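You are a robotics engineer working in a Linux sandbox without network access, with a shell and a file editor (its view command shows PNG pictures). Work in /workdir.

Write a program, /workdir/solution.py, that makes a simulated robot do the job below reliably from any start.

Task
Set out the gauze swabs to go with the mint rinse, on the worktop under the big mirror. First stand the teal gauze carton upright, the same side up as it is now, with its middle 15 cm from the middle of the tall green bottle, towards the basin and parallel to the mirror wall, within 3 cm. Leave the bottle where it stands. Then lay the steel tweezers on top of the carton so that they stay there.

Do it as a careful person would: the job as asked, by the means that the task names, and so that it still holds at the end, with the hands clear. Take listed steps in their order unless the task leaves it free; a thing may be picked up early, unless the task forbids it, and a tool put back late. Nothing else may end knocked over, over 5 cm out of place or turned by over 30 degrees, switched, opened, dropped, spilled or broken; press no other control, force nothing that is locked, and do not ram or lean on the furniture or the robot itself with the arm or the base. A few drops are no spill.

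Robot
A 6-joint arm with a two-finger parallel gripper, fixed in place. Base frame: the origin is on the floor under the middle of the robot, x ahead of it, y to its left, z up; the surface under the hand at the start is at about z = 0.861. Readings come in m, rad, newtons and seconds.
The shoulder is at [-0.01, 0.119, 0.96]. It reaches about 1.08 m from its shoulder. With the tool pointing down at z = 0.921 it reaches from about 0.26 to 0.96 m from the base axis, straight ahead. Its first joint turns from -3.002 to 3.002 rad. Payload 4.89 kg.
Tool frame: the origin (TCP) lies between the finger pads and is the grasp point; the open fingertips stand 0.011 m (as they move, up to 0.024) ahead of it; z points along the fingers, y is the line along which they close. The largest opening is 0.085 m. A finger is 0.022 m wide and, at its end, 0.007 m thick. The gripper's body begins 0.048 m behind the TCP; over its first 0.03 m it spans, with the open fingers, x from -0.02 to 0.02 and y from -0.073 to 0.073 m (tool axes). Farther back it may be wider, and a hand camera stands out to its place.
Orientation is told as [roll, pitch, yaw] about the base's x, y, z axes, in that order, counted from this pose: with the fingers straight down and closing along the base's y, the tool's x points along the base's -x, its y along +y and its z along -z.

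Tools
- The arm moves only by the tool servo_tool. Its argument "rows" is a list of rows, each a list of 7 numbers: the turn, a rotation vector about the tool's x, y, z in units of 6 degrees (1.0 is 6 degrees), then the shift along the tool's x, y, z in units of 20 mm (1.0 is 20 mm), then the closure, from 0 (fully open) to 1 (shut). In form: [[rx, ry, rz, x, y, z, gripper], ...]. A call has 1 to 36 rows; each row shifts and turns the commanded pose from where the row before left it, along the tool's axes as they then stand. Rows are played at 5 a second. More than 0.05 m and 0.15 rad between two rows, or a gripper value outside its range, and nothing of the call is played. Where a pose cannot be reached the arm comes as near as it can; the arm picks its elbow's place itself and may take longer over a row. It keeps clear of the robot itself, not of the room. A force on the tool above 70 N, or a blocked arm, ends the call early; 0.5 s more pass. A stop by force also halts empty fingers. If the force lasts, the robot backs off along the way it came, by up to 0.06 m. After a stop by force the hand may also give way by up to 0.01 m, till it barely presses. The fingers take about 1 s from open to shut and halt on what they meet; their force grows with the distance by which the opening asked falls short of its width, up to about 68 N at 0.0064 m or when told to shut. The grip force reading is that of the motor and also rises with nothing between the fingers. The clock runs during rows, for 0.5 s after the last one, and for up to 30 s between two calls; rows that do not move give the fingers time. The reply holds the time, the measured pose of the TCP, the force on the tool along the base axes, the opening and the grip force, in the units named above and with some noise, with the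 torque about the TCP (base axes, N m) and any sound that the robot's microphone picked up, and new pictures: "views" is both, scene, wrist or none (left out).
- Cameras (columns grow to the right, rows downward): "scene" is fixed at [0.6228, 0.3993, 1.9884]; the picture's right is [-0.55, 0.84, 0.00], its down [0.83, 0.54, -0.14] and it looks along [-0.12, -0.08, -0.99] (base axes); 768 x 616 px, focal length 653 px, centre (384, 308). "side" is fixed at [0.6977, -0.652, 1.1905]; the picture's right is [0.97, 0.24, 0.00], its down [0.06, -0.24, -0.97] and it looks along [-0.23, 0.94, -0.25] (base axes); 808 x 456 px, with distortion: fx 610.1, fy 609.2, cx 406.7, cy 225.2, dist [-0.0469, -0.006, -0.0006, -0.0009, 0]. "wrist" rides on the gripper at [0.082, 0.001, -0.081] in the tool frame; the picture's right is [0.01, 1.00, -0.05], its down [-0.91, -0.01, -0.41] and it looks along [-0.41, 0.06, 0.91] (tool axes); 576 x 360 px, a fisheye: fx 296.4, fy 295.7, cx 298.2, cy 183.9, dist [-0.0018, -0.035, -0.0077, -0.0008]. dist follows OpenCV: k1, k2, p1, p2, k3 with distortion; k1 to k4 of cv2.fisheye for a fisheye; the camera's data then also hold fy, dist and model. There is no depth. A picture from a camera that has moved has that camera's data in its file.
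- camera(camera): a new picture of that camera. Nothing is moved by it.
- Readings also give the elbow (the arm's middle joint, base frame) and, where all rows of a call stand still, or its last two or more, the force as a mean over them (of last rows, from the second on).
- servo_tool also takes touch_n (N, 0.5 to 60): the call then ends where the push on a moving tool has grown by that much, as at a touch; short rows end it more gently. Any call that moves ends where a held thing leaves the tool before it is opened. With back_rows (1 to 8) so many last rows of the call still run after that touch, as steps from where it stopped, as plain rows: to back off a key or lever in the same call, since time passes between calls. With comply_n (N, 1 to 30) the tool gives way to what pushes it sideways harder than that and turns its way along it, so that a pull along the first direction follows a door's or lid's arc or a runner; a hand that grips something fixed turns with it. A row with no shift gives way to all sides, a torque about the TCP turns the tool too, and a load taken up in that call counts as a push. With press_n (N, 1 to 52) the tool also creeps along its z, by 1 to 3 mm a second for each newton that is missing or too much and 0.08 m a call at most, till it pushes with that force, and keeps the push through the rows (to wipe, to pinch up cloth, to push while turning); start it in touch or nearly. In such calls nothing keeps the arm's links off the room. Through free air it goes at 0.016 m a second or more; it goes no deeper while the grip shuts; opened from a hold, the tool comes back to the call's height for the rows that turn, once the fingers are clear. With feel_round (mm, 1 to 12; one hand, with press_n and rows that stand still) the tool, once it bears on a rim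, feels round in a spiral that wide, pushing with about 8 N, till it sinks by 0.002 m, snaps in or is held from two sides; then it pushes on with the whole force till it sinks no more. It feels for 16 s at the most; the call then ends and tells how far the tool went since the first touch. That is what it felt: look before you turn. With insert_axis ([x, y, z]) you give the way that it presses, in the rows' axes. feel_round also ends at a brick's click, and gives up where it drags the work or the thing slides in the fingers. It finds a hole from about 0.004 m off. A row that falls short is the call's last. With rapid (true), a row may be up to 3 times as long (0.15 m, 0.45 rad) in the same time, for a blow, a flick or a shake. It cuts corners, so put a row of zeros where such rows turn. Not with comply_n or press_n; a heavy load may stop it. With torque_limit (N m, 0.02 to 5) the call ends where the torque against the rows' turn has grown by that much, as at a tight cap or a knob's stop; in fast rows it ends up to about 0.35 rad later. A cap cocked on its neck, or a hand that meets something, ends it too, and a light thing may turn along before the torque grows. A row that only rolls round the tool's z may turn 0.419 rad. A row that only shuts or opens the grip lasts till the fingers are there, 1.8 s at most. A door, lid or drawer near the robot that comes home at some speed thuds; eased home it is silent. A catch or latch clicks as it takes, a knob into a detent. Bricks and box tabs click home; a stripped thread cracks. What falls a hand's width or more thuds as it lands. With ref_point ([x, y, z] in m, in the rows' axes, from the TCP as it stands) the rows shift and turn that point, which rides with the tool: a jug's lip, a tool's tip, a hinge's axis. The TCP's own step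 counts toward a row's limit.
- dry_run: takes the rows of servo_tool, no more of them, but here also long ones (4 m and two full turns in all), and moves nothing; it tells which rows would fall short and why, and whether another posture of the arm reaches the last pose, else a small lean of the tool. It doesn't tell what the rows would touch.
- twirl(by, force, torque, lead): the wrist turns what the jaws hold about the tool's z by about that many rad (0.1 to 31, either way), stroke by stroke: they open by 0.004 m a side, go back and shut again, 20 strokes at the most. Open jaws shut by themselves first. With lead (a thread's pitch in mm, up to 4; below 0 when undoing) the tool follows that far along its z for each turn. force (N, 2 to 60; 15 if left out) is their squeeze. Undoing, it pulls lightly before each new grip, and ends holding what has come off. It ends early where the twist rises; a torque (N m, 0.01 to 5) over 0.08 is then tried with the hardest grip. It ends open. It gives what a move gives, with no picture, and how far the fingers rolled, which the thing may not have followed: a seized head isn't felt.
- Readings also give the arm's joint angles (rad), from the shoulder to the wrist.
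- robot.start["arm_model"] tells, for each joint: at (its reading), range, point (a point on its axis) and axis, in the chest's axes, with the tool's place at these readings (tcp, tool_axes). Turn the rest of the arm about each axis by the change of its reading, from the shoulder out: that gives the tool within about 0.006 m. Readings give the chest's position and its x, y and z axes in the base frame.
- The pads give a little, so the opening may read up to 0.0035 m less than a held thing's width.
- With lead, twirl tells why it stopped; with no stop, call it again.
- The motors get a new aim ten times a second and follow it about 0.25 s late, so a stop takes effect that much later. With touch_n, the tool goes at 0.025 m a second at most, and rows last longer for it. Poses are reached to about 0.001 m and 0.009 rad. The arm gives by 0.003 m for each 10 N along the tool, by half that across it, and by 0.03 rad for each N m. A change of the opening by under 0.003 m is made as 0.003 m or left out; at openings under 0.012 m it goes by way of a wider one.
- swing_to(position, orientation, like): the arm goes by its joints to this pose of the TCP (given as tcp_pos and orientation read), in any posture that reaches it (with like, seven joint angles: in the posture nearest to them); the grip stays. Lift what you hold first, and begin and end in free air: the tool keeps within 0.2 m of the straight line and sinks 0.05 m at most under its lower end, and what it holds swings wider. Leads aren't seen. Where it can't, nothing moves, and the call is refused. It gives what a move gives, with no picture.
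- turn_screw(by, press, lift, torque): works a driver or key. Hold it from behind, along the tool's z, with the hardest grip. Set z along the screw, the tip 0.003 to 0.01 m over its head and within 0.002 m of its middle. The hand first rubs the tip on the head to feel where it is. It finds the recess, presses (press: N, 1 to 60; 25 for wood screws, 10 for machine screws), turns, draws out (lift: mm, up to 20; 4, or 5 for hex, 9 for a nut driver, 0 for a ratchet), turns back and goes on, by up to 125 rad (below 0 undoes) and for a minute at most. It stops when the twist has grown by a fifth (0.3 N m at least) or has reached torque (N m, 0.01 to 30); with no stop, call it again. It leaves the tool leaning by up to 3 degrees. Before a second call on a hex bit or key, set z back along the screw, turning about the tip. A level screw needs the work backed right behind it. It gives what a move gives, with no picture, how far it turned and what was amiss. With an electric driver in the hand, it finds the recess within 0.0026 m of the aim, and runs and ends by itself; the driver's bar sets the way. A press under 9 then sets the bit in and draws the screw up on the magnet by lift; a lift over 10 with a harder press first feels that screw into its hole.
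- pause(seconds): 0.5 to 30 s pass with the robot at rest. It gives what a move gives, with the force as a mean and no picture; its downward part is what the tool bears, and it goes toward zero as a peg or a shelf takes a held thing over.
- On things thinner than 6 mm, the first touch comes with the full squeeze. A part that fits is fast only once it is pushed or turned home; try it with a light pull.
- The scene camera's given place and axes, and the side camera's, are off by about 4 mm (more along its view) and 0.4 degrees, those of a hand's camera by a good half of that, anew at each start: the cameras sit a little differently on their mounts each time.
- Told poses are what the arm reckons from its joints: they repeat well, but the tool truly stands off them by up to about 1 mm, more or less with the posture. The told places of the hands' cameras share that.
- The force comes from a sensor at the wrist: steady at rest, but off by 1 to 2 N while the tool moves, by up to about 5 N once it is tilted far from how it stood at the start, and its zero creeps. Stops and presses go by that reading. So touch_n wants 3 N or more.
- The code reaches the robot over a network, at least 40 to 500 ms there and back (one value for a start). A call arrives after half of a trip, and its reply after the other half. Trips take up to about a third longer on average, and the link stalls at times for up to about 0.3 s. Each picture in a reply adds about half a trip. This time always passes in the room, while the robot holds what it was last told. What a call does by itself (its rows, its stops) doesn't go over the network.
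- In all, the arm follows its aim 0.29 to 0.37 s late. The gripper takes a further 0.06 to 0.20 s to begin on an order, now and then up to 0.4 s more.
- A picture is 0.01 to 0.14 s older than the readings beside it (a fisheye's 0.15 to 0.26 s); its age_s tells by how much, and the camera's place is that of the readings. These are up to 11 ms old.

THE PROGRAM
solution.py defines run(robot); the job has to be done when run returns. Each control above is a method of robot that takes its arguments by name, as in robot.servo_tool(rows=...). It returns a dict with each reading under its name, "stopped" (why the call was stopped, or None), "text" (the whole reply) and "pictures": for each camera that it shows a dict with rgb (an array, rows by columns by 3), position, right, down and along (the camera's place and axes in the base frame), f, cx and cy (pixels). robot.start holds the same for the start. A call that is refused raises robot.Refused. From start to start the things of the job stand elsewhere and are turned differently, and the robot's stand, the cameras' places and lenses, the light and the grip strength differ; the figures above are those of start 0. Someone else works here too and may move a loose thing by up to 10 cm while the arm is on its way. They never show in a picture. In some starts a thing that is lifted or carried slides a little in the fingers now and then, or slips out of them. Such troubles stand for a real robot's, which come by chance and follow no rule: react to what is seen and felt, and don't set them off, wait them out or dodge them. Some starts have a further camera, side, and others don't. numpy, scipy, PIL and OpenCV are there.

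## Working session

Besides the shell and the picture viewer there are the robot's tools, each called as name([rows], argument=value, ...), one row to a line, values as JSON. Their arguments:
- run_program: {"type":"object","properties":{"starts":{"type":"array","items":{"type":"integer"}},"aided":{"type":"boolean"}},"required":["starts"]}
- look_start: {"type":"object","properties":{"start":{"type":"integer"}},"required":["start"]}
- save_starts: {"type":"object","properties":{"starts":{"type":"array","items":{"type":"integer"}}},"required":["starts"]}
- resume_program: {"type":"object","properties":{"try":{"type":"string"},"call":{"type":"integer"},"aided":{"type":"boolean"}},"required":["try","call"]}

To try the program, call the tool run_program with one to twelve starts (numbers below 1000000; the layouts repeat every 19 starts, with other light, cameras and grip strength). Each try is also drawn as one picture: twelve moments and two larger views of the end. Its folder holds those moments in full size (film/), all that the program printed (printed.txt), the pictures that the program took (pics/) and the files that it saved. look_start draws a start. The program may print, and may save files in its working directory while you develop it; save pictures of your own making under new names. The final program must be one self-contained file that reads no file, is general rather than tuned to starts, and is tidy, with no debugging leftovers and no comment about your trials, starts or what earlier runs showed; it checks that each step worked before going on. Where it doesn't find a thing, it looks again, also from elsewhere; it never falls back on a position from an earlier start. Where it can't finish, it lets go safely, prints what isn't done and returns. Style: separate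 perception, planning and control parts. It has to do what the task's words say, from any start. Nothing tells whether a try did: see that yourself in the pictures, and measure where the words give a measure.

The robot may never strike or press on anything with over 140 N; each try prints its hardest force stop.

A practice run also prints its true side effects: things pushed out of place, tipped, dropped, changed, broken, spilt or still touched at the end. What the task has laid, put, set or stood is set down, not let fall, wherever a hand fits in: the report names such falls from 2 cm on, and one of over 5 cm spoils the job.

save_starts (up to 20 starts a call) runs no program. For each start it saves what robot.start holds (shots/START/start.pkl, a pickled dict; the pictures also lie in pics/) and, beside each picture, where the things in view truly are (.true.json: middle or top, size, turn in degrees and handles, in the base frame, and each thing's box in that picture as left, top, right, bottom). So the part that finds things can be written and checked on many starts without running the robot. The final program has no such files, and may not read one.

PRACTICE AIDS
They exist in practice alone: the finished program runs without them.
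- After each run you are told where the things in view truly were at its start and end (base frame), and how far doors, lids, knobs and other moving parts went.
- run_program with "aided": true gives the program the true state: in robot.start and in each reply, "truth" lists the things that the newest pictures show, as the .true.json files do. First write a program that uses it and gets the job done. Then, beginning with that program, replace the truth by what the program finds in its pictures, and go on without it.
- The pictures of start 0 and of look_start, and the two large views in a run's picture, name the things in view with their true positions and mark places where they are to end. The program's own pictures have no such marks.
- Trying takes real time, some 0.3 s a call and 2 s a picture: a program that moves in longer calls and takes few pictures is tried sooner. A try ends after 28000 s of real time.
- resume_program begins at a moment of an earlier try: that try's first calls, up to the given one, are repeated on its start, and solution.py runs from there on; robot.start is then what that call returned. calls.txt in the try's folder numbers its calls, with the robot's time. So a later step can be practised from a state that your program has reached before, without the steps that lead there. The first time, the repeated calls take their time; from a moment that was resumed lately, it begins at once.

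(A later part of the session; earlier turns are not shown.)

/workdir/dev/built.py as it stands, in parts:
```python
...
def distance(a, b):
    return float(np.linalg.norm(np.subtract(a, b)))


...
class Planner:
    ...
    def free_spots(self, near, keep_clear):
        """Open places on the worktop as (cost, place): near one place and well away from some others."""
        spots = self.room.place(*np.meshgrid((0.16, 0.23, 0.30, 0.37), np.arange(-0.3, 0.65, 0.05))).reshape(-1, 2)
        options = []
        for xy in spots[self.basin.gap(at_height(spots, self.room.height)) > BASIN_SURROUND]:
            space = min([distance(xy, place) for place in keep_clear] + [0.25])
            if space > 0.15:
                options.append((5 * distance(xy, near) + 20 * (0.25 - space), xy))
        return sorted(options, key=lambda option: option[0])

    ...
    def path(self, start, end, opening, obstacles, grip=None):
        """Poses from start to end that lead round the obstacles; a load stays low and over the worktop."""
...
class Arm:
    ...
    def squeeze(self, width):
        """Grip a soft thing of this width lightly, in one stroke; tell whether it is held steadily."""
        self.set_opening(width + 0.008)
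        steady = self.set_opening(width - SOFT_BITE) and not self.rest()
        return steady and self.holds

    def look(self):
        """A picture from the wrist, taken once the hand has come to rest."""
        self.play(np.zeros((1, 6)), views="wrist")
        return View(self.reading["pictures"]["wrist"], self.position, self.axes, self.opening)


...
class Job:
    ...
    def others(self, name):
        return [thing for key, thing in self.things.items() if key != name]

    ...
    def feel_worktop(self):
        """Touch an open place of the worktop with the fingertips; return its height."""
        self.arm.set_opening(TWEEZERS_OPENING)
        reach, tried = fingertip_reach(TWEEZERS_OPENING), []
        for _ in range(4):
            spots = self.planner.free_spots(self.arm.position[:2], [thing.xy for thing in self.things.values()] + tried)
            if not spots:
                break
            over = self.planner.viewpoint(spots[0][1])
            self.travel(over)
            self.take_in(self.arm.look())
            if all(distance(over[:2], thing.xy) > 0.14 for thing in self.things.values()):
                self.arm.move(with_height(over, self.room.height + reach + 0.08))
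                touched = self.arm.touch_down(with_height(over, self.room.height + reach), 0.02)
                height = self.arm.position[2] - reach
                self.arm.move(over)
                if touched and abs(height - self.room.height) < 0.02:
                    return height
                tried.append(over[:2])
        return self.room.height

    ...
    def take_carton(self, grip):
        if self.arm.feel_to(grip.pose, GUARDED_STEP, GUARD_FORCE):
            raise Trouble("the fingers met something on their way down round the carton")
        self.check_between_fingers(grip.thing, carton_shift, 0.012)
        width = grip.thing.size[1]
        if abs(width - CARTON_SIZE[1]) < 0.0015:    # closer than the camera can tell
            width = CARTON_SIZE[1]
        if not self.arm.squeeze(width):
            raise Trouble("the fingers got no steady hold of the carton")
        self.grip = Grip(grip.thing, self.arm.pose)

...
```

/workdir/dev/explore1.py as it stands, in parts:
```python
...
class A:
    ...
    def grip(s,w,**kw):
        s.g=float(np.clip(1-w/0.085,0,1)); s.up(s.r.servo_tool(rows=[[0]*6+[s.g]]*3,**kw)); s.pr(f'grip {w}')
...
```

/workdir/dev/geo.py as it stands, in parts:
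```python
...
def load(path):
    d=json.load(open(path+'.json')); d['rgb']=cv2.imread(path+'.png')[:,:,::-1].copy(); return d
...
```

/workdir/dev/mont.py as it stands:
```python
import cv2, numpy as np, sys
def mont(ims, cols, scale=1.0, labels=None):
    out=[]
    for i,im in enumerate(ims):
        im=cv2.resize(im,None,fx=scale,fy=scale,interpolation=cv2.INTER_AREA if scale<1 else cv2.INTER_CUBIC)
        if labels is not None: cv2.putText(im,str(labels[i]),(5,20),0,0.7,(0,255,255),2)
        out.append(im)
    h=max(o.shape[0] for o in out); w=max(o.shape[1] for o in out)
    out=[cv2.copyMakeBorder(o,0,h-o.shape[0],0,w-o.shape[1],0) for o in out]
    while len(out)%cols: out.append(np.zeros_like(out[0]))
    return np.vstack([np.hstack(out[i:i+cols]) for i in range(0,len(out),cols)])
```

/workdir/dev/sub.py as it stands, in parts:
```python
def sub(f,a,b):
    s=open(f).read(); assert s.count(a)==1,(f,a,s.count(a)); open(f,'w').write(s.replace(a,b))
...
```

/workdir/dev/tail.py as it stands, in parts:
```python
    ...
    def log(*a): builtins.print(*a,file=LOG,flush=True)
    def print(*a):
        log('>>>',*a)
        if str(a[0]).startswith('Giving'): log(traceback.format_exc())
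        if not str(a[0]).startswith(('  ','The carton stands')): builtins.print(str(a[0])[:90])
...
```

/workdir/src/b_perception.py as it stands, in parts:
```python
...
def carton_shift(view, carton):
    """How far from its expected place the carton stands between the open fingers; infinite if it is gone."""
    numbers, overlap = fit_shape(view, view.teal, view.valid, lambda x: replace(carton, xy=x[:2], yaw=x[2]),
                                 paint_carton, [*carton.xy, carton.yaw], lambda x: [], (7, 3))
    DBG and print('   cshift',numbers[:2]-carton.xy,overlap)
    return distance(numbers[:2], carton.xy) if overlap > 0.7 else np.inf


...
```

```bash
cd /workdir && cat src/b_perception.py; cat dev/tail.py; cat dev/sub.py; cat dev/build.sh
```

```text
DBG = False
# --------------------------------------------------------------------------
# Perception
# --------------------------------------------------------------------------

class View:
    """One picture of the wrist's fisheye camera, white-balanced, with the hand masked out."""

    def __init__(self, picture, tcp, tool_axes, opening):
        self.eye = np.array(picture["position"], float)
        self.axes = np.array([picture["right"], picture["down"], picture["along"]], float)
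        self.focal = np.array([picture["f"], picture.get("fy", picture["f"])], float)
        self.centre = np.array([picture["cx"], picture["cy"]], float) - 0.5
        self.angles, self.radii = self._lens_curve(picture)
        rgb = cv2.GaussianBlur(np.asarray(picture["rgb"], np.float32), (0, 0), 0.7) + 1
        self.shape = rgb.shape[:2]
        self.rays = self._pixel_rays()
        self.valid = ~self._lens_rim(rgb) & ~self._hand_mask(tcp, tool_axes, opening)
        brightness = rgb.mean(axis=2)
        cast = np.median((rgb / brightness[..., None])[self.valid], axis=0)
        colour = (rgb / cast / np.median(brightness[self.valid])).astype(np.float32)
        self.grey = colour.mean(axis=2)
        hue, saturation, value = cv2.split(cv2.cvtColor(colour, cv2.COLOR_RGB2HSV))
        vivid = np.clip((saturation - 0.15) / 0.24, 0, 1) * (value > 0.2) * self.valid
        self.green = vivid * ((hue > 100) & (hue < 162))
        self.teal = vivid * ((hue > 168) & (hue < 212))

    @staticmethod
    def _lens_curve(picture):
        """Angles off the optical axis, and the radii (in focal lengths) at which they show."""
        angles = np.linspace(0, 1.4, 600)
        k = list(picture.get("dist", (0, 0)))
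        if picture.get("model") == "fisheye":
            return angles, angles * np.polyval(k[::-1] + [1], angles ** 2)
        radii = np.tan(angles) * np.polyval([k[1], k[0], 1], np.tan(angles) ** 2)
        return angles, np.maximum.accumulate(radii)

    def _pixel_rays(self):
        offset = (np.dstack(np.indices(self.shape)[::-1]) - self.centre) / self.focal
        radius = np.linalg.norm(offset, axis=2) + 1e-9
        angle = np.interp(radius, np.maximum.accumulate(self.radii), self.angles)
        return np.dstack([offset * (np.sin(angle) / radius)[..., None], np.cos(angle)]) @ self.axes

    def _lens_rim(self, rgb):
        """The black corners outside the lens's image circle."""
        black = (rgb.max(axis=2) < 0.15 * np.median(rgb)) & (self.rays @ self.axes[2] < np.cos(0.85))
        return ndimage.binary_dilation(ndimage.binary_opening(black, iterations=2), iterations=7)

    def _hand_mask(self, tcp, tool_axes, opening):
        tip, pad = fingertip_reach(opening), opening / 2
        parts = (   # cross-sections: z, half extent in x, inner and outer y
            ((tip, 0.011, pad, pad + 0.008), (tip - 0.04, 0.012, pad, pad + 0.016)),
            ((tip - 0.038, 0.02, pad, pad + 0.016), (tip - 0.056, 0.02, pad - 0.018, pad + 0.034),
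             (-0.075, 0.02, 0.0, 0.075)))
        mask = np.zeros(self.shape, bool)
        for sections, side in itertools.product(parts, (-1, 1)):
            points = [(x, side * y, z) for z, half, *ys in sections for x in (-half, half) for y in ys]
            mask |= self.silhouette(np.array(points) @ tool_axes.T + tcp, margin=9)
        return mask

    def project(self, points):
        local = (points - self.eye) @ self.axes.T
        aside = np.linalg.norm(local[..., :2], axis=-1) + 1e-9
        radius = np.interp(np.arctan2(aside, local[..., 2]), self.angles, self.radii, right=2.0)
        return local[..., :2] * (radius / aside)[..., None] * self.focal + self.centre

    def silhouette(self, corners, margin):
        """The pixels covered by the convex body with these corners, grown by margin pixels."""
        share = np.linspace(0, 0.5, 4)[:, None, None, None]
        points = corners[:, None] * share + corners[None] * (1 - share)
        hull = cv2.convexHull(np.round(self.project(points.reshape(-1, 3))).astype(np.int32))
        mask = np.zeros(self.shape, np.uint8)
        cv2.fillConvexPoly(mask, hull, 1)
        cv2.polylines(mask, [hull], True, 1, 2 * margin + 1)
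        return mask > 0

    def sample(self, image, points):
        """The image's values where a grid of points shows; zero outside the picture."""
        pixels = self.project(points).astype(np.float32)
        return cv2.remap(image.astype(np.float32), pixels[..., 0], pixels[..., 1], cv2.INTER_LINEAR)

    def on_plane(self, rays, height):
        reach = (height - self.eye[2]) / np.minimum(rays[..., 2:], -0.05)
        return self.eye[:2] + rays[..., :2] * reach


def masked_blur(image, seen, sigma):
    weight = seen.astype(np.float32)
    return (cv2.GaussianBlur(image * weight, (0, 0), sigma)
            / (cv2.GaussianBlur(weight, (0, 0), sigma) + 1e-4))


def find_room(views, height):
    """Find the cabinet's white foot board: a long bright stripe that runs along the mirror wall."""
    low, high = BOARD_HEIGHTS

    def stripe_strength(yaw, walls):
        line = Room(height, yaw, 0.0).place(*np.meshgrid(-walls, np.arange(-0.5, 0.7, 0.01)))
        total, count = 0.0, 20.0
        for view in views:
            below, lower, upper, above = (at_height(line, height + z) for z in
                                          (low - 0.006, low + 0.005, high - 0.005, high + 0.006))
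            seen = view.sample(view.valid, below) * view.sample(view.valid, above) > 0.99
            shade = np.log(view.grey)
            step = (2 * np.clip(view.sample(shade, lower) - view.sample(shade, below), -0.4, 0.4)
                    + np.clip(view.sample(shade, upper) - view.sample(shade, above), -0.4, 0.4))
            total, count = total + (step * seen).sum(axis=0), count + seen.sum(axis=0)
        return total / count

    def best(yaws, walls):
        table = np.array([stripe_strength(yaw, walls) for yaw in yaws])
        i, j = np.unravel_index(table.argmax(), table.shape)
        return yaws[i], walls[j], table[i, j]

    yaw, wall, _ = best(np.radians(np.arange(-30, 30.1, 1.0)), np.arange(0.6, 1.15, 0.004))
    yaw, wall, strength = best(yaw + np.radians(np.arange(-1, 1.1, 0.2)),
                               wall + np.arange(-0.012, 0.012, 0.001))
    return Room(height, float(yaw), float(wall)) if strength > 0.25 else None


def find_basin(view, room):
    """The basin, a wide dark hollow in the worktop with a sharp rim round it, or None."""
    cell = 0.005
    grid = room.place(*np.meshgrid(np.arange(0.07, WORKTOP_DEPTH - 0.02, cell),
                                   np.arange(-1.3, 1.3, cell)))
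    points = at_height(grid, room.height)
    seen = view.sample(view.valid & (view.green + view.teal < 0.3), points) > 0.99
    if not seen.any():
        return None
    grey = view.sample(view.grey, points)
    grey /= np.median(grey[seen])
    labels, count = ndimage.label(ndimage.binary_opening(seen & (grey < 0.65), np.ones((11, 11))))
    for blob in sorted((labels == i + 1 for i in range(count)), key=np.sum, reverse=True):
        rim = ndimage.binary_dilation(blob, iterations=5) & ~ndimage.binary_dilation(blob, iterations=2) & seen
        if blob.sum() * cell ** 2 > 0.015 and rim.any() and np.median(grey[rim]) > 1.5 * np.median(grey[blob]):
            spots = grid[blob] @ np.array([room.inward, room.along]).T
            middle = (spots.min(axis=0) + spots.max(axis=0)) / 2 @ [room.inward, room.along]
            return Box(middle, room.height, room.yaw, (*(np.ptp(spots, axis=0) + 2 * BASIN_RIM), 0.0))
    return None


def solid_part(colour):
    """Where a colour fills an area, leaving out print and specks."""
    return cv2.morphologyEx((colour > 0.6).astype(np.uint8), cv2.MORPH_OPEN, np.ones((5, 5))) > 0


def colour_patches(view, colour, room):
    """Patches of a colour that may stand on the worktop, largest first, each with its nearest spot."""
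    solid = solid_part(colour)
    labels, count = ndimage.label(ndimage.binary_dilation(solid, iterations=2))
    patches = sorted((solid & (labels == i + 1) for i in range(count)), key=np.sum, reverse=True)
    for patch in patches[:5]:
        spots = view.on_plane(view.rays[patch], room.height)
        nearest = spots[np.linalg.norm(spots - view.eye[:2], axis=1).argmin()]
        if len(spots) > 60 and room.wall_gap(nearest) > 0 and room.edge_gap(nearest) > -0.04:
            yield patch, nearest


def fit_shape(view, colour, usable, build, paint, guess, prior, blurs):
    """Adjust a shape's numbers until its painted picture matches a colour map.

    build makes the shape from the numbers, paint draws it with soft edges, and
    prior gives extra residuals. Returns the numbers and the overlap reached (0..1).
    """
    numbers, overlap = np.array(guess, float), 0.0
    solid = solid_part(colour)
    for blur in blurs:
        window = view.silhouette(build(numbers).corners(), int(6 + 4 * blur)) & usable
        stride = max(1, int(np.sqrt(window.sum() / (6000 / blur))))
        window = window[::stride, ::stride]
        if window.sum() < 50:
            return numbers, 0.0
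        rays = view.rays[::stride, ::stride][window]
        seen = masked_blur(colour.astype(np.float32), usable, blur)[::stride, ::stride][window]
        sharpness = 1.7 * view.focal[0] / np.hypot(blur, 0.7)

        def residuals(x):
            return np.append((paint(build(x), view.eye, rays, sharpness, seen) - seen) * stride, prior(x))

        numbers = optimize.least_squares(residuals, numbers, x_scale="jac", ftol=1e-4, max_nfev=15).x
        painted = paint(build(numbers), view.eye, rays, sharpness, seen) > 0.5
        either = painted | solid[::stride, ::stride][window]
        overlap = (painted & (seen > 0.3)).sum() / max(either.sum(), 1)
    return numbers, overlap


def share_in_view(view, usable, corners):
    return float(view.sample(usable, (corners[:, None] + corners[None]) / 2).mean())


def paint_bottle(bottle, eye, rays, sharpness, seen):
    """How green each ray should be; on the cap and the label, whatever is seen counts as right."""
    axis = bottle.xy - eye[:2]
    closest = rays[:, :2] @ axis / ((rays[:, :2] ** 2).sum(axis=1) + 1e-9)
    climb = np.where(np.abs(rays[:, 2]) < 1e-6, 1e-6, rays[:, 2])
    painted = np.zeros(len(rays))
    for low, high, radius, green in BOTTLE_LAYERS[::-1]:
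        ends = [(bottle.foot + z * bottle.height / BOTTLE_HEIGHT - eye[2]) / climb for z in (low, high)]
        reach = np.clip(np.clip(closest, np.minimum(*ends), np.maximum(*ends)), 0.01, 3.0)
        miss = np.linalg.norm(rays[:, :2] * reach[:, None] - axis, axis=1)
        cover = expit((radius * bottle.radius / BOTTLE_RADIUS - miss) / reach * sharpness)
        painted += cover * ((1.0 if green else seen) - painted)
    return painted


def find_bottle(view, room):
    """The upright green bottle, or None."""
    usable = view.valid & ~ndimage.binary_dilation(view.teal > 0.5, iterations=3)
    nominal = np.array([BOTTLE_RADIUS, BOTTLE_HEIGHT])

    def build(x):
        return Bottle(x[:2], room.height, x[2], x[3])

    for patch, _ in colour_patches(view, view.green, room):
        middle = view.rays[patch].mean(axis=0)
        fits = [fit_shape(view, view.green, usable, build, paint_bottle,
                          [*view.on_plane(middle, room.height + z), *nominal],
                          lambda x: 300 * (x[2:] / nominal - 1), (6, 3))
                for z in (0.012, 0.07, 0.12) if room.height + z < view.eye[2] - 0.03]
        numbers, overlap = fit_shape(view, view.green, usable, build, paint_bottle,
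                                     max(fits, key=lambda fit: fit[1])[0],
                                     lambda x: 60 * (x[2:] / nominal - 1), (2, 1))
        bottle = build(numbers)
        if (overlap > 0.8 and np.abs(numbers[2:] / nominal - 1).max() < 0.15
                and room.wall_gap(bottle.xy) > 0.02 and share_in_view(view, usable, bottle.corners()) > 0.45):
            return bottle
    return None


def paint_convex(corners, eye, rays, sharpness):
    """How far each ray is covered by the convex body with these corners, which lies below the eye."""
    sights = corners - eye
    flat = sights[:, :2] / np.maximum(-sights[:, 2:], 1e-3)
    outline = sights[cv2.convexHull(flat.astype(np.float32), returnPoints=False)[:, 0]]
    normals = np.cross(outline, np.roll(outline, 1, axis=0))
    normals *= (np.sign(normals @ sights.mean(axis=0)) / (np.linalg.norm(normals, axis=1) + 1e-12))[:, None]
    return expit((normals @ rays.T).min(axis=0) * sharpness)


def carton_top(carton, start, end):
    """The corners of a stretch of the top, counted in lengths from the end with the teal band."""
    return carton.points(list(itertools.product((start - 0.5, end - 0.5), (-0.5, 0.5), (1,))))


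def paint_carton(carton, eye, rays, sharpness, _seen):
    """How teal each ray should be: the whole carton but for the white label on its top."""
    return (paint_convex(carton.corners(), eye, rays, sharpness)
            - paint_convex(carton_top(carton, CARTON_BAND, 1), eye, rays, sharpness))


def top_grid(carton):
    """Points all over the carton's top, about a millimetre apart."""
    shares = np.meshgrid(np.linspace(-0.5, 0.5, 111), np.linspace(-0.5, 0.5, 61), indexing="ij")
    return carton.points(at_height(np.dstack(shares), 1.0))


def picture_of_top(view, carton):
    """The carton's top from straight above, in three layers: grey, teal, in view."""
    return np.array([view.sample(image, top_grid(carton)) for image in (view.grey, view.teal, view.valid)])


def label_print(view, carton):
    """How much print shows where the label should be (0..1); the bare worktop has none."""
    grey, _, seen = picture_of_top(view, carton)[:, 35:100, 8:53]
    shade = np.log(np.maximum(grey, 0.1))
    return min(1.0, np.median(np.abs(shade - ndimage.uniform_filter(shade, 15)) * seen) / 0.03)


def find_carton(view, room, bottle=None):
    """The teal carton, standing with its label up, or None."""
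    size = np.array(CARTON_SIZE)

    def build(x):
        return Box(x[:2], room.height, x[2], tuple(x[3:] if len(x) > 3 else size))

    for patch, nearest in colour_patches(view, view.teal, room):
        usable = view.valid & ~ndimage.binary_dilation(view.green > 0.5, iterations=3)
        if bottle and distance(bottle.xy, view.eye[:2]) < distance(nearest, view.eye[:2]) + size[1]:
            usable &= ~view.silhouette(bottle.corners(), 2) | (view.teal > 0.5)
        middle = view.on_plane(view.rays[patch].mean(axis=0), room.height + 0.7 * size[2])
        rough = [fit_shape(view, view.teal, usable, build, paint_carton,
                           [*(middle + 0.25 * size[0] * heading(yaw)), yaw], lambda x: [], (7, 3))
                 for yaw in room.yaw + np.arange(8) * np.pi / 4]
        distinct = []
        for numbers, _ in sorted(rough, key=lambda fit: -fit[1]):
            if all(abs(wrap(numbers[2] - other[2])) > 0.5 for other in distinct):
                distinct.append(numbers)
        fine = [fit_shape(view, view.teal, usable, build, paint_carton, [*numbers, *size],
                          lambda x: 60 * (x[3:] / size - 1), (2, 1)) for numbers in distinct[:3]]
        numbers, overlap = max(fine, key=lambda fit: fit[1] + 0.08 * label_print(view, build(fit[0])))
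        carton = build(numbers)
        DBG==2 and print('   carton',numbers*1000,[(round(np.degrees(f[0][2])),round(float(f[1]),2),round(float(label_print(view,build(f[0]))),2)) for f in fine])
        if (overlap > 0.65 and np.abs(numbers[3:] / size - 1).max() < 0.15
                and picture_of_top(view, carton)[1, 35:100, 8:53].mean() < 0.4
                and share_in_view(view, usable, carton_top(carton, 0, CARTON_BAND)) > 0.9):
            return carton
    return None


def breadth(spots, weights=None):
    return float(np.sqrt(12 * max(np.linalg.eigvalsh(np.cov(spots.T, aweights=weights))[0], 0)))


def long_axis(spots, weights):
    """Middle, direction, length and width of a streak of weighted spots."""
    aside = np.zeros(len(spots))
    for _ in range(5):
        trust = weights ** 2 * np.exp(-(aside / 0.018) ** 2) + 1e-9
        mean = np.average(spots, axis=0, weights=trust)
        axes = np.linalg.eigh(np.cov(spots.T, aweights=trust))[1]
        aside, along = ((spots - mean) @ axes).T
    core = along[np.abs(aside) < np.abs(aside).min() + 0.012]
    return (mean + axes[:, 1] * (core.min() + core.max()) / 2, float(np.arctan2(axes[1, 1], axes[0, 1])),
            np.ptp(core), breadth(spots, weights))


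def worktop_marks(view, points, seen, cell):
    """How much each place of a map of the worktop stands out, and which places are bare enough to tell."""
    shade, seen = view.sample(np.log(view.grey), points), seen.copy()

    def contrast():
        nearest = ndimage.distance_transform_edt(~seen, return_distances=False, return_indices=True)
        levels = np.clip(shade[tuple(nearest)] * 128 + 176.5, 0, 255).astype(np.uint8)
        return (shade - (cv2.medianBlur(levels, int(0.06 / cell) | 1) - 176.0) / 128).astype(np.float32)

    # Sprawling dark things, such as a coiled lead, are left out.
    labels, _ = ndimage.label(ndimage.binary_dilation(seen & (contrast() < -0.45)))
    for index in np.flatnonzero(np.bincount(labels.ravel())[1:] > 100) + 1:
        if breadth(points[labels == index, :2]) > 0.04:
            seen &= ndimage.distance_transform_edt(labels != index) * cell > 0.008
    return masked_blur(np.abs(contrast()), seen, 0.002 / cell) * seen, seen


def find_tweezers(view, room, standing):
    """The tweezers, a straight streak of their length with bare worktop around it, or None."""
    cell, reach = 0.0015, min(0.45, 1.8 * (view.eye[2] - room.height))
    grid = room.place(*np.meshgrid(np.arange(-0.02, WORKTOP_DEPTH + 0.01, cell),
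                                   view.eye[:2] @ room.along + np.arange(-reach, reach, cell)))
    points = at_height(grid, room.height + TWEEZERS_SIZE[2] / 2)
    covered = np.zeros(grid.shape[:2], bool)
    for thing in standing:
        covered |= view.sample(view.silhouette(thing.corners(), 4), points) > 0.01
    coloured = ~covered & (view.sample(solid_part(view.green + view.teal), points) > 0.01)
    inside = ndimage.binary_erosion(np.ones_like(covered), iterations=int(0.018 / cell))
    seen = inside & ~covered & ~coloured & (view.sample(view.valid, points) > 0.99)
    if not seen.any():
        return None
    marks, seen = worktop_marks(view, points, seen, cell)

    found, best = None, 0.0
    for level in (0.04, 0.06, 0.09, 0.13, 0.18, 0.24):
        labels, _ = ndimage.label(marks > level)
        for index in np.flatnonzero(np.bincount(labels.ravel())[1:] * cell ** 2 > 0.0009) + 1:
            streak = labels == index
            weights = np.minimum(marks[streak], 0.35)
            middle, yaw, length, width = long_axis(grid[streak], weights)
            if not (0.115 < length < 0.18 and 0.009 < width < 0.04 and weights.mean() > 0.08):
                continue
            away = ndimage.distance_transform_edt(~streak) * cell
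            ring = (away > 0.008) & (away < 0.018)
            bare = (seen & (marks < 0.09))[ring].mean()
            beside_thing = bare > 0.4 and bare + covered[ring].mean() > 0.75 and weights.mean() > 0.17
            score = (np.exp(-((length - TWEEZERS_SIZE[0]) / 0.025) ** 2 - (width / 0.04) ** 2)
                     * np.sqrt(weights.mean()) * bare)
            DBG==2 and print('   tw',level,middle*1000,round(np.degrees(yaw)),np.array([length,width,weights.mean(),bare,score])*1000)
            if (bare > 0.68 or beside_thing) and coloured[ring].mean() < 0.02 and score > best:
                found, best = Box(middle, room.height, yaw, TWEEZERS_SIZE), score
    return found


def changes_on_top(top, bare_top):
    """How much each place of the carton's top differs from its bare look, once the two are aligned."""
    def layers(picture):
        shade = np.log(np.maximum(picture[0], 0.1))
        return np.array([cv2.GaussianBlur(layer, (0, 0), 1.2) for layer in (shade, picture[1])])

    now, before, options = layers(top), layers(bare_top), []
    for shift in itertools.product(range(-3, 4), repeat=2):
        shade, teal = now - np.roll(before, shift, axis=(1, 2))
        change = np.abs(shade - np.median(shade)) + 0.5 * np.abs(teal)
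        options.append((np.minimum(change, 0.4) * top[2] * bare_top[2])[4:-4, 4:-4])
    return min(options, key=np.mean)


def find_tweezers_on_top(view, carton, bare_top):
    """The tweezers, a new straight streak that runs across most of the carton's top, or None."""
    changes = changes_on_top(picture_of_top(view, carton), bare_top).ravel()
    spots = top_grid(carton)[4:-4, 4:-4, :2].reshape(-1, 2) - carton.xy
    found, best = None, 0.1
    for yaw, offset in itertools.product(np.radians(np.arange(0, 180, 3)), np.arange(-0.026, 0.027, 0.002)):
        normal = heading(yaw + np.pi / 2)
        aside = np.abs(spots @ normal - offset)
        strip = np.flatnonzero(aside < 0.006)
        if len(strip) > 400:
            stretches = np.array_split(strip[np.argsort(spots[strip] @ heading(yaw))], 6)
            strengths = [changes[stretch].mean() for stretch in stretches]
            score = (np.sort(strengths)[1] + np.mean(strengths)) / 2 - np.median(changes[aside > 0.014])
            if score > best:
                found, best = Box(carton.xy + offset * normal, carton.top, yaw, TWEEZERS_SIZE), score
    DBG and print('   top',best)
    return found


def carton_shift(view, carton):
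    """How far from its expected place the carton stands between the open fingers; infinite if it is gone."""
    numbers, overlap = fit_shape(view, view.teal, view.valid, lambda x: replace(carton, xy=x[:2], yaw=x[2]),
                                 paint_carton, [*carton.xy, carton.yaw], lambda x: [], (7, 3))
    DBG and print('   cshift',numbers[:2]-carton.xy,overlap)
    return distance(numbers[:2], carton.xy) if overlap > 0.7 else np.inf


def tweezers_shift(view, tweezers):
    """How far along their length from their expected place the tweezers' edges show between the open fingers."""
    along, across = np.arange(-0.18, 0.18, 0.001), np.arange(-0.016, 0.0161, 0.0005)
    shares = np.dstack(np.meshgrid(along, across, indexing="ij")) / tweezers.size[:2]
    points = tweezers.points(at_height(shares, 0.5))
    seen = ndimage.minimum_filter(view.sample(view.valid, points) > 0.99, 3)
    shade = ndimage.gaussian_filter(view.sample(np.log(view.grey), points), (2, 1), order=(0, 1))
    edges = (np.abs(shade) * seen).max(axis=1)
    votes = np.clip(edges / 0.04 - 1, -1, 1) * (seen.mean(axis=1) > 0.5)
    shifts = np.arange(-0.1, 0.101, 0.002)
    scores = (np.abs(along - shifts[:, None]) < tweezers.size[0] / 2) @ votes - 150 * np.abs(shifts)
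    DBG and print('   tshift',shifts[scores.argmax()],scores.max())
    return abs(shifts[scores.argmax()])


def carton_has_slid(gripped, view):
    """Tell whether the held carton's teal shows elsewhere in the picture than when it was gripped."""
    before, now = (solid_part(picture.teal) & gripped.valid & view.valid for picture in (gripped, view))
    near = ndimage.binary_dilation(before, iterations=25)
    DBG and print('   slid',((before ^ now) & near).sum()/before.sum())
    return ((before ^ now) & near).sum() > 0.15 * before.sum()




# ---- development wrapper ----
import pickle, time, traceback, builtins
def run(robot):
    global print, DBG
    np.set_printoptions(precision=3, suppress=True, linewidth=200)
    LOG=open('log.txt','w')
    def log(*a): builtins.print(*a,file=LOG,flush=True)
    def print(*a):
        log('>>>',*a)
        if str(a[0]).startswith('Giving'): log(traceback.format_exc())
        if not str(a[0]).startswith(('  ','The carton stands')): builtins.print(str(a[0])[:90])
    L=[]; T={}
    def up(d):
        tr=d.get('truth') or []
        for t in (tr['things'] if isinstance(tr,dict) else tr): T[t['name']]=dict(t,at=d.get('time'))
    up(robot.start)
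    play=Arm.play
    def p2(self,rows,**o):
        r=play(self,rows,**o); d=self.reading; up(d)
        if 'views' in o: L.append((d['pictures']['wrist'],{k:v for k,v in d.items() if k!='pictures'},dict(T)))
        log(f"  t{d['time']} n{len(rows)} {list(o.values()) or ''} {self.pose} F{d['ft_force']} a{self.asked_opening:.4f} w{self.opening} g{d['gripper_force']}",(r or '').replace('stopped in row','ST').replace('the force on the tool changed by as much as was asked','touch').split(';')[0],[l for l in d['text'].split('\n') if 'sound' in l or 'heard' in l] or '')
        return r
    Arm.play=p2
    ti=Job.take_in
    def t2(self,view,*a):
        ti(self,view,*a); s=f'LOOK {len(L)-1}'
        for n,k in (('bottle','mint rinse bottle'),('carton','gauze box'),('tweezers','tweezers')):
            if n in self.in_view: s+=f" | {n[0]} {self.things[n].xy} {np.degrees(getattr(self.things[n],'yaw',0)):.0f}"+('^' if self.things[n].foot>self.room.height else '')
            else: s+=f' | {n[0]} -'
            if k in T and T[k]['at']==self.arm.reading['time']: s+=f" ({T[k]['centre']} {T[k]['yaw']} {T[k]['tilt']})"
        log(s)
    Job.take_in=t2
    DBG=True
    job=Job(robot)
    try: job.run()
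    finally:
        log(job.room,job.towards_basin,T.get('mirror worktop',{}).get('top')); pickle.dump(L,open('data.pkl','wb'))
def sub(f,a,b):
    s=open(f).read(); assert s.count(a)==1,(f,a,s.count(a)); open(f,'w').write(s.replace(a,b))
def between(f,a,b,new):
    s=open(f).read(); i=s.index(a); j=s.index(b,i); open(f,'w').write(s[:i]+new+s[j:])
H,P,L,C,J=['src/'+x+'.py' for x in ('a_head','b_perception','c_planning','d_control','e_job')]
cd /workdir; cat src/[a-z]_*.py > solution.py; [ "$1" = dev ] && cat dev/tail.py >> solution.py; python3 -c "import solution"
```

```bash
cd /workdir && python3 - <<'E'
import glob,json,collections
c=collections.Counter()
for f in glob.glob('shots/*/pics/*scene*.true.json')+glob.glob('shots/*/*scene*.true.json'):
    d=json.load(open(f)); 
    for t in (d['things'] if isinstance(d,dict) else d):
        if t['name'] in('gauze box','tweezers','mint rinse bottle'): c[(t['name'],tuple(t['size']))]+=1
for k,v in sorted(c.items()): print(k,v)
E
for r in runs/016_*; do echo $r; grep -A3 -h cshift $r/log.txt | cut -c1-130 | head -12; tail -1 $r/log.txt; done | head -120
```

```text
('gauze box', (0.11, 0.06, 0.06)) 40
('mint rinse bottle', (0.07, 0.07, 0.19)) 20
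('tweezers', (0.151, 0.017, 0.008)) 40
runs/016_start0
>>>    cshift [-0. -0.] 0.9981900452488688
  t76.1 n2  [0.415 0.558 0.901 0.12  0.   ] F[0.1, 0.3, 0.0] a0.0680 w0.0681 g0.0  
  t78.0 n2  [0.415 0.558 0.901 0.12  0.   ] F[0.2, 0.4, 0.6] a0.0565 w0.0593 g14.9  
  t79.4 n2  [0.415 0.558 0.901 0.12  0.   ] F[0.3, 0.4, 0.6] a0.0565 w0.0593 g15.4  
Room(height=np.float64(0.86095), yaw=0.10821041362364843, wall=0.8720000000000002) [ 0.108 -0.994] [0.582, 0.289, 0.861]
runs/016_start10
>>>    cshift [0. 0.] 0.9982378854625551
  t64.8 n2  [ 0.556  0.494  0.892  0.008 -0.001] F[-0.2, -0.2, 0.1] a0.0680 w0.0685 g0.2  
  t66.7 n2  [ 0.556  0.494  0.892  0.008 -0.001] F[-1.6, 0.4, 2.5] a0.0565 w0.0592 g16.8  
  t67.9 n2  [ 0.556  0.494  0.892  0.008 -0.001] F[-1.2, 0.9, 3.2] a0.0565 w0.0592 g16.9  
Room(height=np.float64(0.85145), yaw=0.017453292519943292, wall=0.8750000000000002) [ 0.017 -1.   ] [0.614, 0.225, 0.852]
runs/016_start11
>>>    cshift [0. 0.] 0.9981167608286252
  t70.3 n2  [ 0.576  0.511  0.907  0.106 -0.005] F[0.5, -0.2, 0.1] a0.0680 w0.0684 g0.1  
  t72.2 n2  [ 0.576  0.511  0.907  0.106 -0.005] F[0.4, -0.1, 0.3] a0.0565 w0.0592 g9.9  
  t73.6 n2  [ 0.576  0.511  0.907  0.106 -0.005] F[0.6, -0.1, 0.2] a0.0565 w0.0592 g8.7  
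--
>>>    cshift [0.001 0.   ] 0.9990384615384615
  t109.5 n2  [0.575 0.511 0.907 0.106 0.002] F[0.3, -0.1, 0.1] a0.0680 w0.0684 g0.0  
  t111.8 n2  [0.575 0.512 0.907 0.114 0.   ] F[0.4, 0.7, 2.5] a0.0565 w0.0592 g8.9  
  t113.2 n2  [0.575 0.512 0.907 0.114 0.   ] F[0.3, 1.0, 2.7] a0.0565 w0.0592 g8.7  
Room(height=np.float64(0.86705), yaw=0.10122909661567112, wall=0.8530000000000002) [ 0.101 -0.995] [0.573, 0.275, 0.866]
runs/016_start15
>>>    cshift [0. 0.] 0.993103448275862
  t66.5 n2  [ 0.625  0.485  0.905  0.056 -0.002] F[0.1, 0.2, 0.0] a0.0680 w0.068 g0.1  
  t68.5 n2  [ 0.625  0.485  0.906  0.056 -0.002] F[0.0, 0.2, 0.8] a0.0565 w0.0592 g8.8  
  t69.7 n2  [ 0.625  0.485  0.906  0.056 -0.002] F[-0.1, 0.3, 0.7] a0.0565 w0.0592 g9.2  
Room(height=np.float64(0.86665), yaw=0.05235987755982988, wall=0.8970000000000002) [ 0.052 -0.999] [0.632, 0.19, 0.866]
runs/016_start17
>>>    cshift [-0.001 -0.   ] 0.9305555555555556
  t87.7 n2  [ 0.695  0.66   0.896  0.192 -0.426] F[0.0, 0.6, -1.0] a0.0680 w0.0679 g0.1  
  t89.5 n2  [ 0.695  0.66   0.896  0.192 -0.426] F[-0.7, 0.6, -0.6] a0.0565 w0.0593 g16.8  
  t90.9 n2  [ 0.695  0.66   0.896  0.192 -0.426] F[-0.6, 0.5, -0.8] a0.0565 w0.0593 g17.4  
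Room(height=np.float64(0.85645), yaw=-0.04188790204786392, wall=0.8350000000000002) [-0.042 -0.999] [0.583, 0.2, 0.856]
runs/016_start18
>>>    cshift [ 0.001 -0.   ] 0.9936247723132969
  t69.8 n2  [0.574 0.614 0.9   0.058 0.007] F[-0.2, -1.0, 0.2] a0.0680 w0.068 g0.1  
  t71.6 n2  [0.574 0.614 0.9   0.058 0.007] F[-0.7, -1.0, 1.4] a0.0565 w0.0591 g14.6  
  t73.0 n2  [0.574 0.614 0.9   0.058 0.005] F[0.1, -0.6, 0.8] a0.0565 w0.0591 g14.9  
Room(height=np.float64(0.86065), yaw=0.059341194567807204, wall=0.8350000000000002) [ 0.059 -0.998] [0.564, 0.234, 0.86]
runs/016_start8
>>>    cshift [ 0.001 -0.   ] 0.9435763888888888
  t56.0 n2  [ 0.607  0.404  0.901 -0.117  0.005] F[0.3, -0.1, 0.4] a0.0709 w0.0712 g0.1  
  t57.6 n2  [ 0.607  0.404  0.901 -0.117  0.005] F[0.4, -0.3, 0.3] a0.0594 w0.0601 g1.6  
  t59.0 n2  [ 0.607  0.404  0.901 -0.117  0.005] F[0.4, -0.1, 0.3] a0.0594 w0.0601 g1.4  
--
>>>    cshift [0.001 0.   ] 0.9426369863013698
  t81.8 n2  [ 0.607  0.405  0.9   -0.115 -0.002] F[0.7, -0.4, 0.3] a0.0709 w0.0712 g0.0  
  t83.5 n2  [ 0.607  0.404  0.9   -0.115 -0.002] F[0.4, -0.1, 0.9] a0.0594 w0.0601 g0.9  
  t85.0 n2  [ 0.607  0.404  0.9   -0.115 -0.002] F[0.9, 0.1, 0.7] a0.0594 w0.0601 g1.7  
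--
>>>    cshift [ 0.001 -0.   ] 0.9396031061259706
  t107.4 n2  [ 0.607  0.405  0.901 -0.115 -0.005] F[0.1, -0.2, 0.6] a0.0710 w0.0708 g0.1  
Room(height=0.861, yaw=-0.11170107212763711, wall=0.9060000000000002) [-0.111 -0.994] [0.644, 0.092, 0.866]
runs/016_start9
>>>    cshift [-0. -0.] 1.0
  t74.8 n2  [ 0.703  0.524  0.902 -0.002 -0.143] F[0.1, -0.4, 0.1] a0.0680 w0.0681 g0.1  
  t76.5 n2  [ 0.703  0.524  0.902 -0.002 -0.143] F[-0.8, -0.7, 2.8] a0.0565 w0.0592 g13.3  
  t77.9 n2  [ 0.703  0.524  0.902 -0.002 -0.143] F[-0.5, -1.0, 1.1] a0.0565 w0.0592 g13.4  
Room(height=np.float64(0.86175), yaw=-0.00698131700797732, wall=0.8590000000000002) [-0.007 -1.   ] [0.595, 0.195, 0.861]
```

```bash
cd /workdir && cat > dev/e20.py <<'E'
import sys; sys.path.insert(0,'dev')
from sub import *
sub(L,"""            if space > 0.15:
""","""            if space > 0.15 and distance(xy, self.body.shoulder[:2]) < self.body.arm_length:
""")
sub(L,'''"""Open places on the worktop as (cost, place): near one place and well away from some others."""''','''"""Open places within reach as (cost, place): near one place and well away from some others."""''')
sub(J,"""                    return height
                tried.append(over[:2])
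""","""                    return height
            tried.append(over[:2])
""")
sub(J,"""        if not self.arm.squeeze(width):
            raise""","""        held = self.arm.squeeze(width)
        if not self.arm.holds and carton_shift(self.arm.look(), grip.thing) < 0.012:
            held = self.arm.squeeze(self.arm.opening + 0.0005)      # it is narrower than it looked
        if not held:
            raise""")
E
python3 dev/e20.py && bash dev/build.sh dev; python3 - <<'E'
import glob,json,numpy as np,re
rows={}
for f in glob.glob('/workdir/shots/*/pics/*scene*.true.json'):
    s=int(re.search(r'shots/(\d+)',f).group(1)); d=json.load(open(f)); T={t['name']:t for t in (d['things'] if isinstance(d,dict) else d)}
    if 'tweezers' in T and 'mirror worktop' in T:
        w=T['mirror worktop']; t=T['tweezers']
        rows.setdefault(s%19,[]).append((s,w.get('top'),w.get('yaw'),w.get('size'),t['centre'],t['yaw']))
for k in sorted(rows):
    s,top,yaw,size,c,ty=rows[k][0]
    a=np.radians((yaw+45)%90-45); inw=np.array([np.cos(a),np.sin(a)])
    print(k,s,'wallgap %.3f'%(0.25-(np.array(c[:2])-top[:2])@inw),'angle to wall %.0f'%(((ty-np.degrees(a)-90)+90)%180-90),size, len(rows[k]))
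E
```

```text
0 19 wallgap 0.258 angle to wall 49 [0.38, 0.8] 2
1 3003 wallgap 0.306 angle to wall -88 [0.38, 0.8] 3
2 21 wallgap 0.334 angle to wall -65 [0.38, 0.8] 2
3 3 wallgap 0.218 angle to wall 45 [0.38, 0.8] 2
4 60006 wallgap 0.285 angle to wall 19 [0.38, 0.8] 2
5 5 wallgap 0.346 angle to wall 16 [0.38, 0.8] 1
6 90009 wallgap 0.143 angle to wall 2 [0.38, 0.8] 3
7 7 wallgap 0.358 angle to wall -76 [0.38, 0.8] 2
8 8 wallgap 0.410 angle to wall 19 [0.38, 0.8] 2
9 9 wallgap 0.386 angle to wall 39 [0.38, 0.8] 2
10 10 wallgap 0.135 angle to wall -28 [0.38, 0.8] 2
11 11 wallgap 0.388 angle to wall -80 [0.38, 0.8] 2
12 31 wallgap 0.104 angle to wall 27 [0.38, 0.8] 2
13 13 wallgap 0.054 angle to wall -49 [0.38, 0.8] 3
14 4004 wallgap 0.204 angle to wall 20 [0.38, 0.8] 2
15 15 wallgap 0.381 angle to wall 76 [0.38, 0.8] 2
16 16 wallgap 0.411 angle to wall 18 [0.38, 0.8] 1
17 17 wallgap 0.410 angle to wall -31 [0.38, 0.8] 1
18 654321 wallgap 0.358 angle to wall 67 [0.38, 0.8] 4
```

```bash
cd /workdir && cat dev/t10.py; cat dev/common.py
```

```text
from common import *
body=S.Body(next(shots())[2]); room=S.Room(0.861,0.0,0.92); P=S.Planner(body,room,S.Box(np.array([0.6,-0.7]),0.861,0,(0.4,0.4,0)))
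b=S.Bottle(np.array([0.62,0.25]),0.861)
ys=np.arange(0.0,0.14,0.01)
for dx in np.arange(-0.14,0.141,0.02):
    row=''
    for size,f,yaw in ((S.CARTON_SIZE,P.carton_grips,0),(S.TWEEZERS_SIZE,P.tweezers_grips,0)):
        for dy in ys:
            t=S.Box(b.xy+[dx,dy],0.861,yaw,size); gap=t.gap(S.at_height(b.xy,0.864))-0.035
            row+='#' if gap<0.002 else ('.' if f(t,[b]) else str(min(9,int(gap*100))))
        row+='   '
    print(f'{dx:5.2f}',row)
for yaw in range(0,180,15):
    row=''
    for g in np.arange(0.0,0.09,0.01):
        a=np.radians(yaw); t=S.Box(np.array([0.92-g-abs(0.075*np.cos(a))-0.008,-0.1]),0.861,a,S.TWEEZERS_SIZE); row+='.' if P.tweezers_grips(t,[]) else 'x'
    print(yaw,row)
import sys,os,glob,pickle,time,types; sys.path.insert(0,'dev')
import numpy as np, cv2
from mont import mont
src=''.join(open(f).read() for f in sorted(glob.glob('src/[a-z]_*.py')))
open('dev/built.py','w').write(src)
import built as S
from scipy.spatial.transform import Rotation as Rot
def view(c,r): return S.View(c,np.array(r['tcp_pos']),Rot.from_euler('xyz',r['orientation']).as_matrix()@S.TOOL_DOWN,r['gripper_width'])
def true_room(T):
    w=T['mirror worktop']; y=np.radians(w['yaw']); return S.Room(w['top'][2],y,np.array(w['top'][:2])@S.heading(y)+0.262)
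def shots():
    import json
    for i in sorted(os.listdir('shots'),key=int):
        d=pickle.load(open(f'shots/{i}/start.pkl','rb')); T={}
        for f in glob.glob(f'shots/{i}/pics/*.true.json'):
            for t in json.load(open(f))['things']: T[t['name']]=t
        yield i,d['pictures']['wrist'],d,T
def runs(pat='runs/004*'):
    for f in sorted(glob.glob(pat+'/data.pkl')): yield f.split('/')[1],pickle.load(open(f,'rb'))
```

```bash
cd /workdir && python3 dev/t10.py | tail -12; python3 - <<'E'
import glob,re,numpy as np
for f in sorted(glob.glob('/workdir/runs/0*/log.txt')):
    last={}
    for l in open(f):
        if not l.startswith('LOOK'): continue
        for m in re.finditer(r'\| ([bct]) [^|(]*\(\[([^\]]*)\] (\S+) (\S+)\)',l):
            k=m.group(1); p=np.array(eval(m.group(2))); y=float(m.group(3))
            if k not in last: last[k]=(p,y,True); continue
            if last[k][2] and np.linalg.norm(p-last[k][0])>0.012:
                if abs(p[2]-last[k][0][2])<0.003 and np.linalg.norm(p-last[k][0])<0.11: print(f.split('/')[-2],k,(p-last[k][0]).round(3),y-last[k][1])
                last[k]=(p,y,False)
E
```

```text
0 .........
15 .........
30 .........
45 .........
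60 .........
75 xxx......
90 xxxxxxx..
105 xxx......
120 .........
135 .........
150 .........
165 .........
007_start2 c [ 0.016 -0.062  0.   ] -2.0
007_start4 t [0.045 0.036 0.   ] 2.0
008_start0 t [0.068 0.065 0.   ] 2.0
008_start16 c [ 0.003 -0.094  0.   ] 1.0
008_start3 t [-0.017  0.054  0.   ] 0.0
016_start17 c [0.013 0.079 0.   ] 14.0
```

run_program(starts=[8,44,50,48], aided=true)

```text
start 8: the program ran to its end; ended at 173 s after 78 calls; force stops 0; side effects: none; picture: runs/017_start8/film.png
truly, at the start (base frame, m): gauze box middle [0.606, 0.403, 0.896], turned -7.0 degrees; mirror worktop top [0.644, 0.092, 0.866], turned -7.0 degrees; tweezers middle [0.457, -0.117, 0.87], turned -78.0 degrees; mint rinse bottle middle [0.612, 0.217, 0.961], turned -7.0 degrees; mirror cabinet top drawer middle [0.592, 0.071, 0.72], slid to 0.0 (shut 0.0, open 0.36)
truly, at the end (base frame, m): gauze box middle [0.597, 0.065, 0.896], turned -7.0 degrees; mirror worktop top [0.644, 0.092, 0.866], turned -7.0 degrees; tweezers middle [0.6, 0.065, 0.93], turned -7.0 degrees; mint rinse bottle middle [0.612, 0.217, 0.961], turned -7.0 degrees; mirror cabinet top drawer middle [0.592, 0.071, 0.72], slid to 0.0 (shut 0.0, open 0.36)
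truly, parts that move: mirror cabinet top drawer slides from 0 (shut) to 360 (open) mm: 0 at the start, 0 to 0 on the way, 0 at the end; glass cabinet left door slides from 0 (shut) to 720 (open) mm: 0 at the start, 0 to 0 on the way, 0 at the end; corner cabinet top drawer slides from 0 (shut) to 360 (open) mm: 0 at the start, 0 to 0 on the way, 0 at the end; corner cabinet second drawer slides from 0 (shut) to 360 (open) mm: 0 at the start, 0 to 0 on the way, 0 at the end; mirror cabinet second drawer slides from 0 (shut) to 360 (open) mm: 0 at the start, 0 to 0 on the way, 0 at the end; hygiene trolley top drawer slides from 0 (shut) to 310 (open) mm: 0 at the start, 0 to 0 on the way, 0 at the end; hygiene trolley fourth drawer slides from 0 (shut) to 310 (open) mm: 0 at the start, 0 to 0 on the way, 0 at the end
Done: the carton stands beside the bottle and the tweezers lie on it.

start 44: the program ran to its end; ended at 281 s after 137 calls; force stops 0; side effects: none; picture: runs/017_start44/film.png
truly, at the start (base frame, m): gauze box middle [0.418, 0.626, 0.884], turned 5.0 degrees; mirror worktop top [0.628, 0.276, 0.854], turned 5.0 degrees; tweezers middle [0.757, 0.031, 0.858], turned 97.0 degrees; mint rinse bottle middle [0.829, 0.135, 0.949], turned 5.0 degrees
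truly, at the end (base frame, m): gauze box middle [0.841, -0.018, 0.884], turned 5.0 degrees; mirror worktop top [0.628, 0.276, 0.854], turned 5.0 degrees; tweezers middle [0.822, -0.02, 0.918], turned -174.0 degrees; mint rinse bottle middle [0.829, 0.135, 0.949], turned 5.0 degrees; eugenol dropper bottle middle [1.024, -0.038, 1.183], turned -85.0 degrees; bur stand middle [1.03, -0.117, 1.167], turned -85.0 degrees; glass cabinet right door middle [0.958, -0.225, 1.019], slid to 0.0 (shut 0.0, open 0.72); mask box middle [1.048, -0.086, 0.947], turned -85.0 degrees; bond dropper bottle middle [1.037, -0.197, 1.183], turned -85.0 degrees; putty catalyst tub middle [1.033, 0.094, 0.945], turned -85.0 degrees; primer dropper bottle middle [1.042, -0.257, 1.183], turned -85.0 degrees; x-ray sensor middle [0.624, -0.286, 0.858], turned 5.0 degrees; sensor lead middle [0.62, -0.29, 0.857]; putty base tub middle [1.064, -0.285, 0.945], turned -85.0 degrees; putty base tub middle [1.013, 0.333, 0.945], turned -85.0 degrees
truly, parts that move: corner cabinet top drawer slides from 0 (shut) to 360 (open) mm: 0 at the start, 0 to 0 on the way, 0 at the end; mirror cabinet top drawer slides from 0 (shut) to 360 (open) mm: 0 at the start, 0 to 0 on the way, 0 at the end; corner cabinet second drawer slides from 0 (shut) to 360 (open) mm: 0 at the start, 0 to 0 on the way, 0 at the end; mirror cabinet second drawer slides from 0 (shut) to 360 (open) mm: 0 at the start, 0 to 0 on the way, 0 at the end; glass cabinet left door slides from 0 (shut) to 720 (open) mm: 0 at the start, 0 to 0 on the way, 0 at the end; glass cabinet right door slides from 0 (shut) to 720 (open) mm: 0 at the start, 0 to 0 on the way, 0 at the end; hygiene trolley top drawer slides from 0 (shut) to 310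 (open) mm: 0 at the start, 0 to 0 on the way, 0 at the end; hygiene trolley fourth drawer slides from 0 (shut) to 310 (open) mm: 0 at the start, 0 to 0 on the way, 0 at the end
Looking again, because the carton slid in the fingers.
Looking again, because the carton slid in the fingers.
Done: the carton stands beside the bottle and the tweezers lie on it.

start 50: the program ran to its end; ended at 472 s after 220 calls; force stops 0; side effects: none; picture: runs/017_start50/film.png
truly, at the start (base frame, m): gauze box middle [0.837, 0.268, 0.883], turned -5.0 degrees; mirror worktop top [0.634, 0.105, 0.853], turned -5.0 degrees; tweezers middle [0.746, -0.288, 0.857], turned -68.0 degrees; x-ray sensor middle [0.533, -0.448, 0.857], turned -5.0 degrees; sensor lead middle [0.529, -0.45, 0.856]; glass cabinet right door middle [0.873, -0.445, 1.018], slid to 0.0 (shut 0.0, open 0.72); eugenol dropper bottle middle [0.97, -0.272, 1.182], turned -95.0 degrees; bur stand middle [0.962, -0.352, 1.166], turned -95.0 degrees; hygiene trolley top drawer middle [0.526, -0.326, 0.684], slid to 0.0 (shut 0.0, open 0.31); mask box middle [0.985, -0.324, 0.946], turned -95.0 degrees
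truly, at the end (base frame, m): gauze box middle [0.645, 0.086, 0.883], turned -5.0 degrees; mirror worktop top [0.634, 0.105, 0.853], turned -5.0 degrees; tweezers middle [0.746, -0.288, 0.857], turned -68.0 degrees; mint rinse bottle middle [0.508, 0.2, 0.948], turned -5.0 degrees; mirror cabinet top drawer middle [0.583, 0.083, 0.707], slid to 0.0 (shut 0.0, open 0.36); putty base tub middle [1.014, 0.152, 0.944], turned -71.0 degrees; glove box middle [1.026, 0.228, 1.179], turned -108.0 degrees
truly, parts that move: glass cabinet right door slides from 0 (shut) to 720 (open) mm: 0 at the start, 0 to 0 on the way, 0 at the end; hygiene trolley top drawer slides from 0 (shut) to 310 (open) mm: 0 at the start, 0 to 0 on the way, 0 at the end; glass cabinet left door slides from 0 (shut) to 720 (open) mm: 0 at the start, 0 to 0 on the way, 0 at the end; corner cabinet top drawer slides from 0 (shut) to 360 (open) mm: 0 at the start, 0 to 0 on the way, 0 at the end; corner cabinet second drawer slides from 0 (shut) to 360 (open) mm: 0 at the start, 0 to 0 on the way, 0 at the end; mirror cabinet top drawer slides from 0 (shut) to 360 (open) mm: 0 at the start, 0 to 0 on the way, 0 at the end; mirror cabinet second drawer slides from 0 (shut) to 360 (open) mm: 0 at the start, 0 to 0 on the way, 0 at the end
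Looking again, because the carton slid in the fingers.
Looking again, because things are no longer where they were.
Looking again, because things are no longer where they were.
Looking again, because things are no longer where they were.
Looking again, because things are no longer where they were.
Looking again, because things are no longer where they were.
Looking again, because things are no longer where they were.
Looking again, because things are no longer where they were.
Looking again, because things are no longer where they were.
Looking again, because things are no longer where they were.
Looking again, because things are no longer where they were.
Looking again, because things are no longer where they were.
Looking again, because things are no longer where they were.
Looking again, because things are no longer where they were.
Looking again, because things are no longer where they were.
Looking again, because things are no longer where they were.
Looking again, because things are no longer where they were.
Looking again, because things are no longer where they were.
Looking again, because things are no longer where they were.
Looking again, because things are no longer where they were.
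Not done: standing the carton beside the bottle; laying the tweezers on the carton.

start 48: the program ran to its end; ended at 157 s after 81 calls; force stops 0; side effects: none; picture: runs/017_start48/film.png
truly, at the start (base frame, m): gauze box middle [0.558, 0.495, 0.881], turned 1.0 degrees; mirror worktop top [0.614, 0.225, 0.852], turned 1.0 degrees; tweezers middle [0.733, -0.029, 0.855], turned -117.0 degrees; mint rinse bottle middle [0.513, 0.256, 0.946], turned 1.0 degrees; mirror cabinet top drawer middle [0.534, 0.197, 0.706], slid to 0.0313 (shut 0.0, open 0.36)
truly, at the end (base frame, m): gauze box middle [0.517, 0.106, 0.881], turned 0.0 degrees; mirror worktop top [0.614, 0.225, 0.852], turned 1.0 degrees; tweezers middle [0.51, 0.107, 0.915], turned -179.0 degrees; mint rinse bottle middle [0.513, 0.256, 0.946], turned 1.0 degrees; mirror cabinet top drawer middle [0.534, 0.197, 0.706], slid to 0.0313 (shut 0.0, open 0.36)
truly, parts that move: mirror cabinet top drawer slides from 0 (shut) to 360 (open) mm: 31.3 at the start, 31.3 to 31.3 on the way, 31.3 at the end; glass cabinet right door slides from 0 (shut) to 720 (open) mm: 0 at the start, 0 to 0 on the way, 0 at the end; glass cabinet left door slides from 0 (shut) to 720 (open) mm: 0 at the start, 0 to 0 on the way, 0 at the end
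Done: the carton stands beside the bottle and the tweezers lie on it.
```

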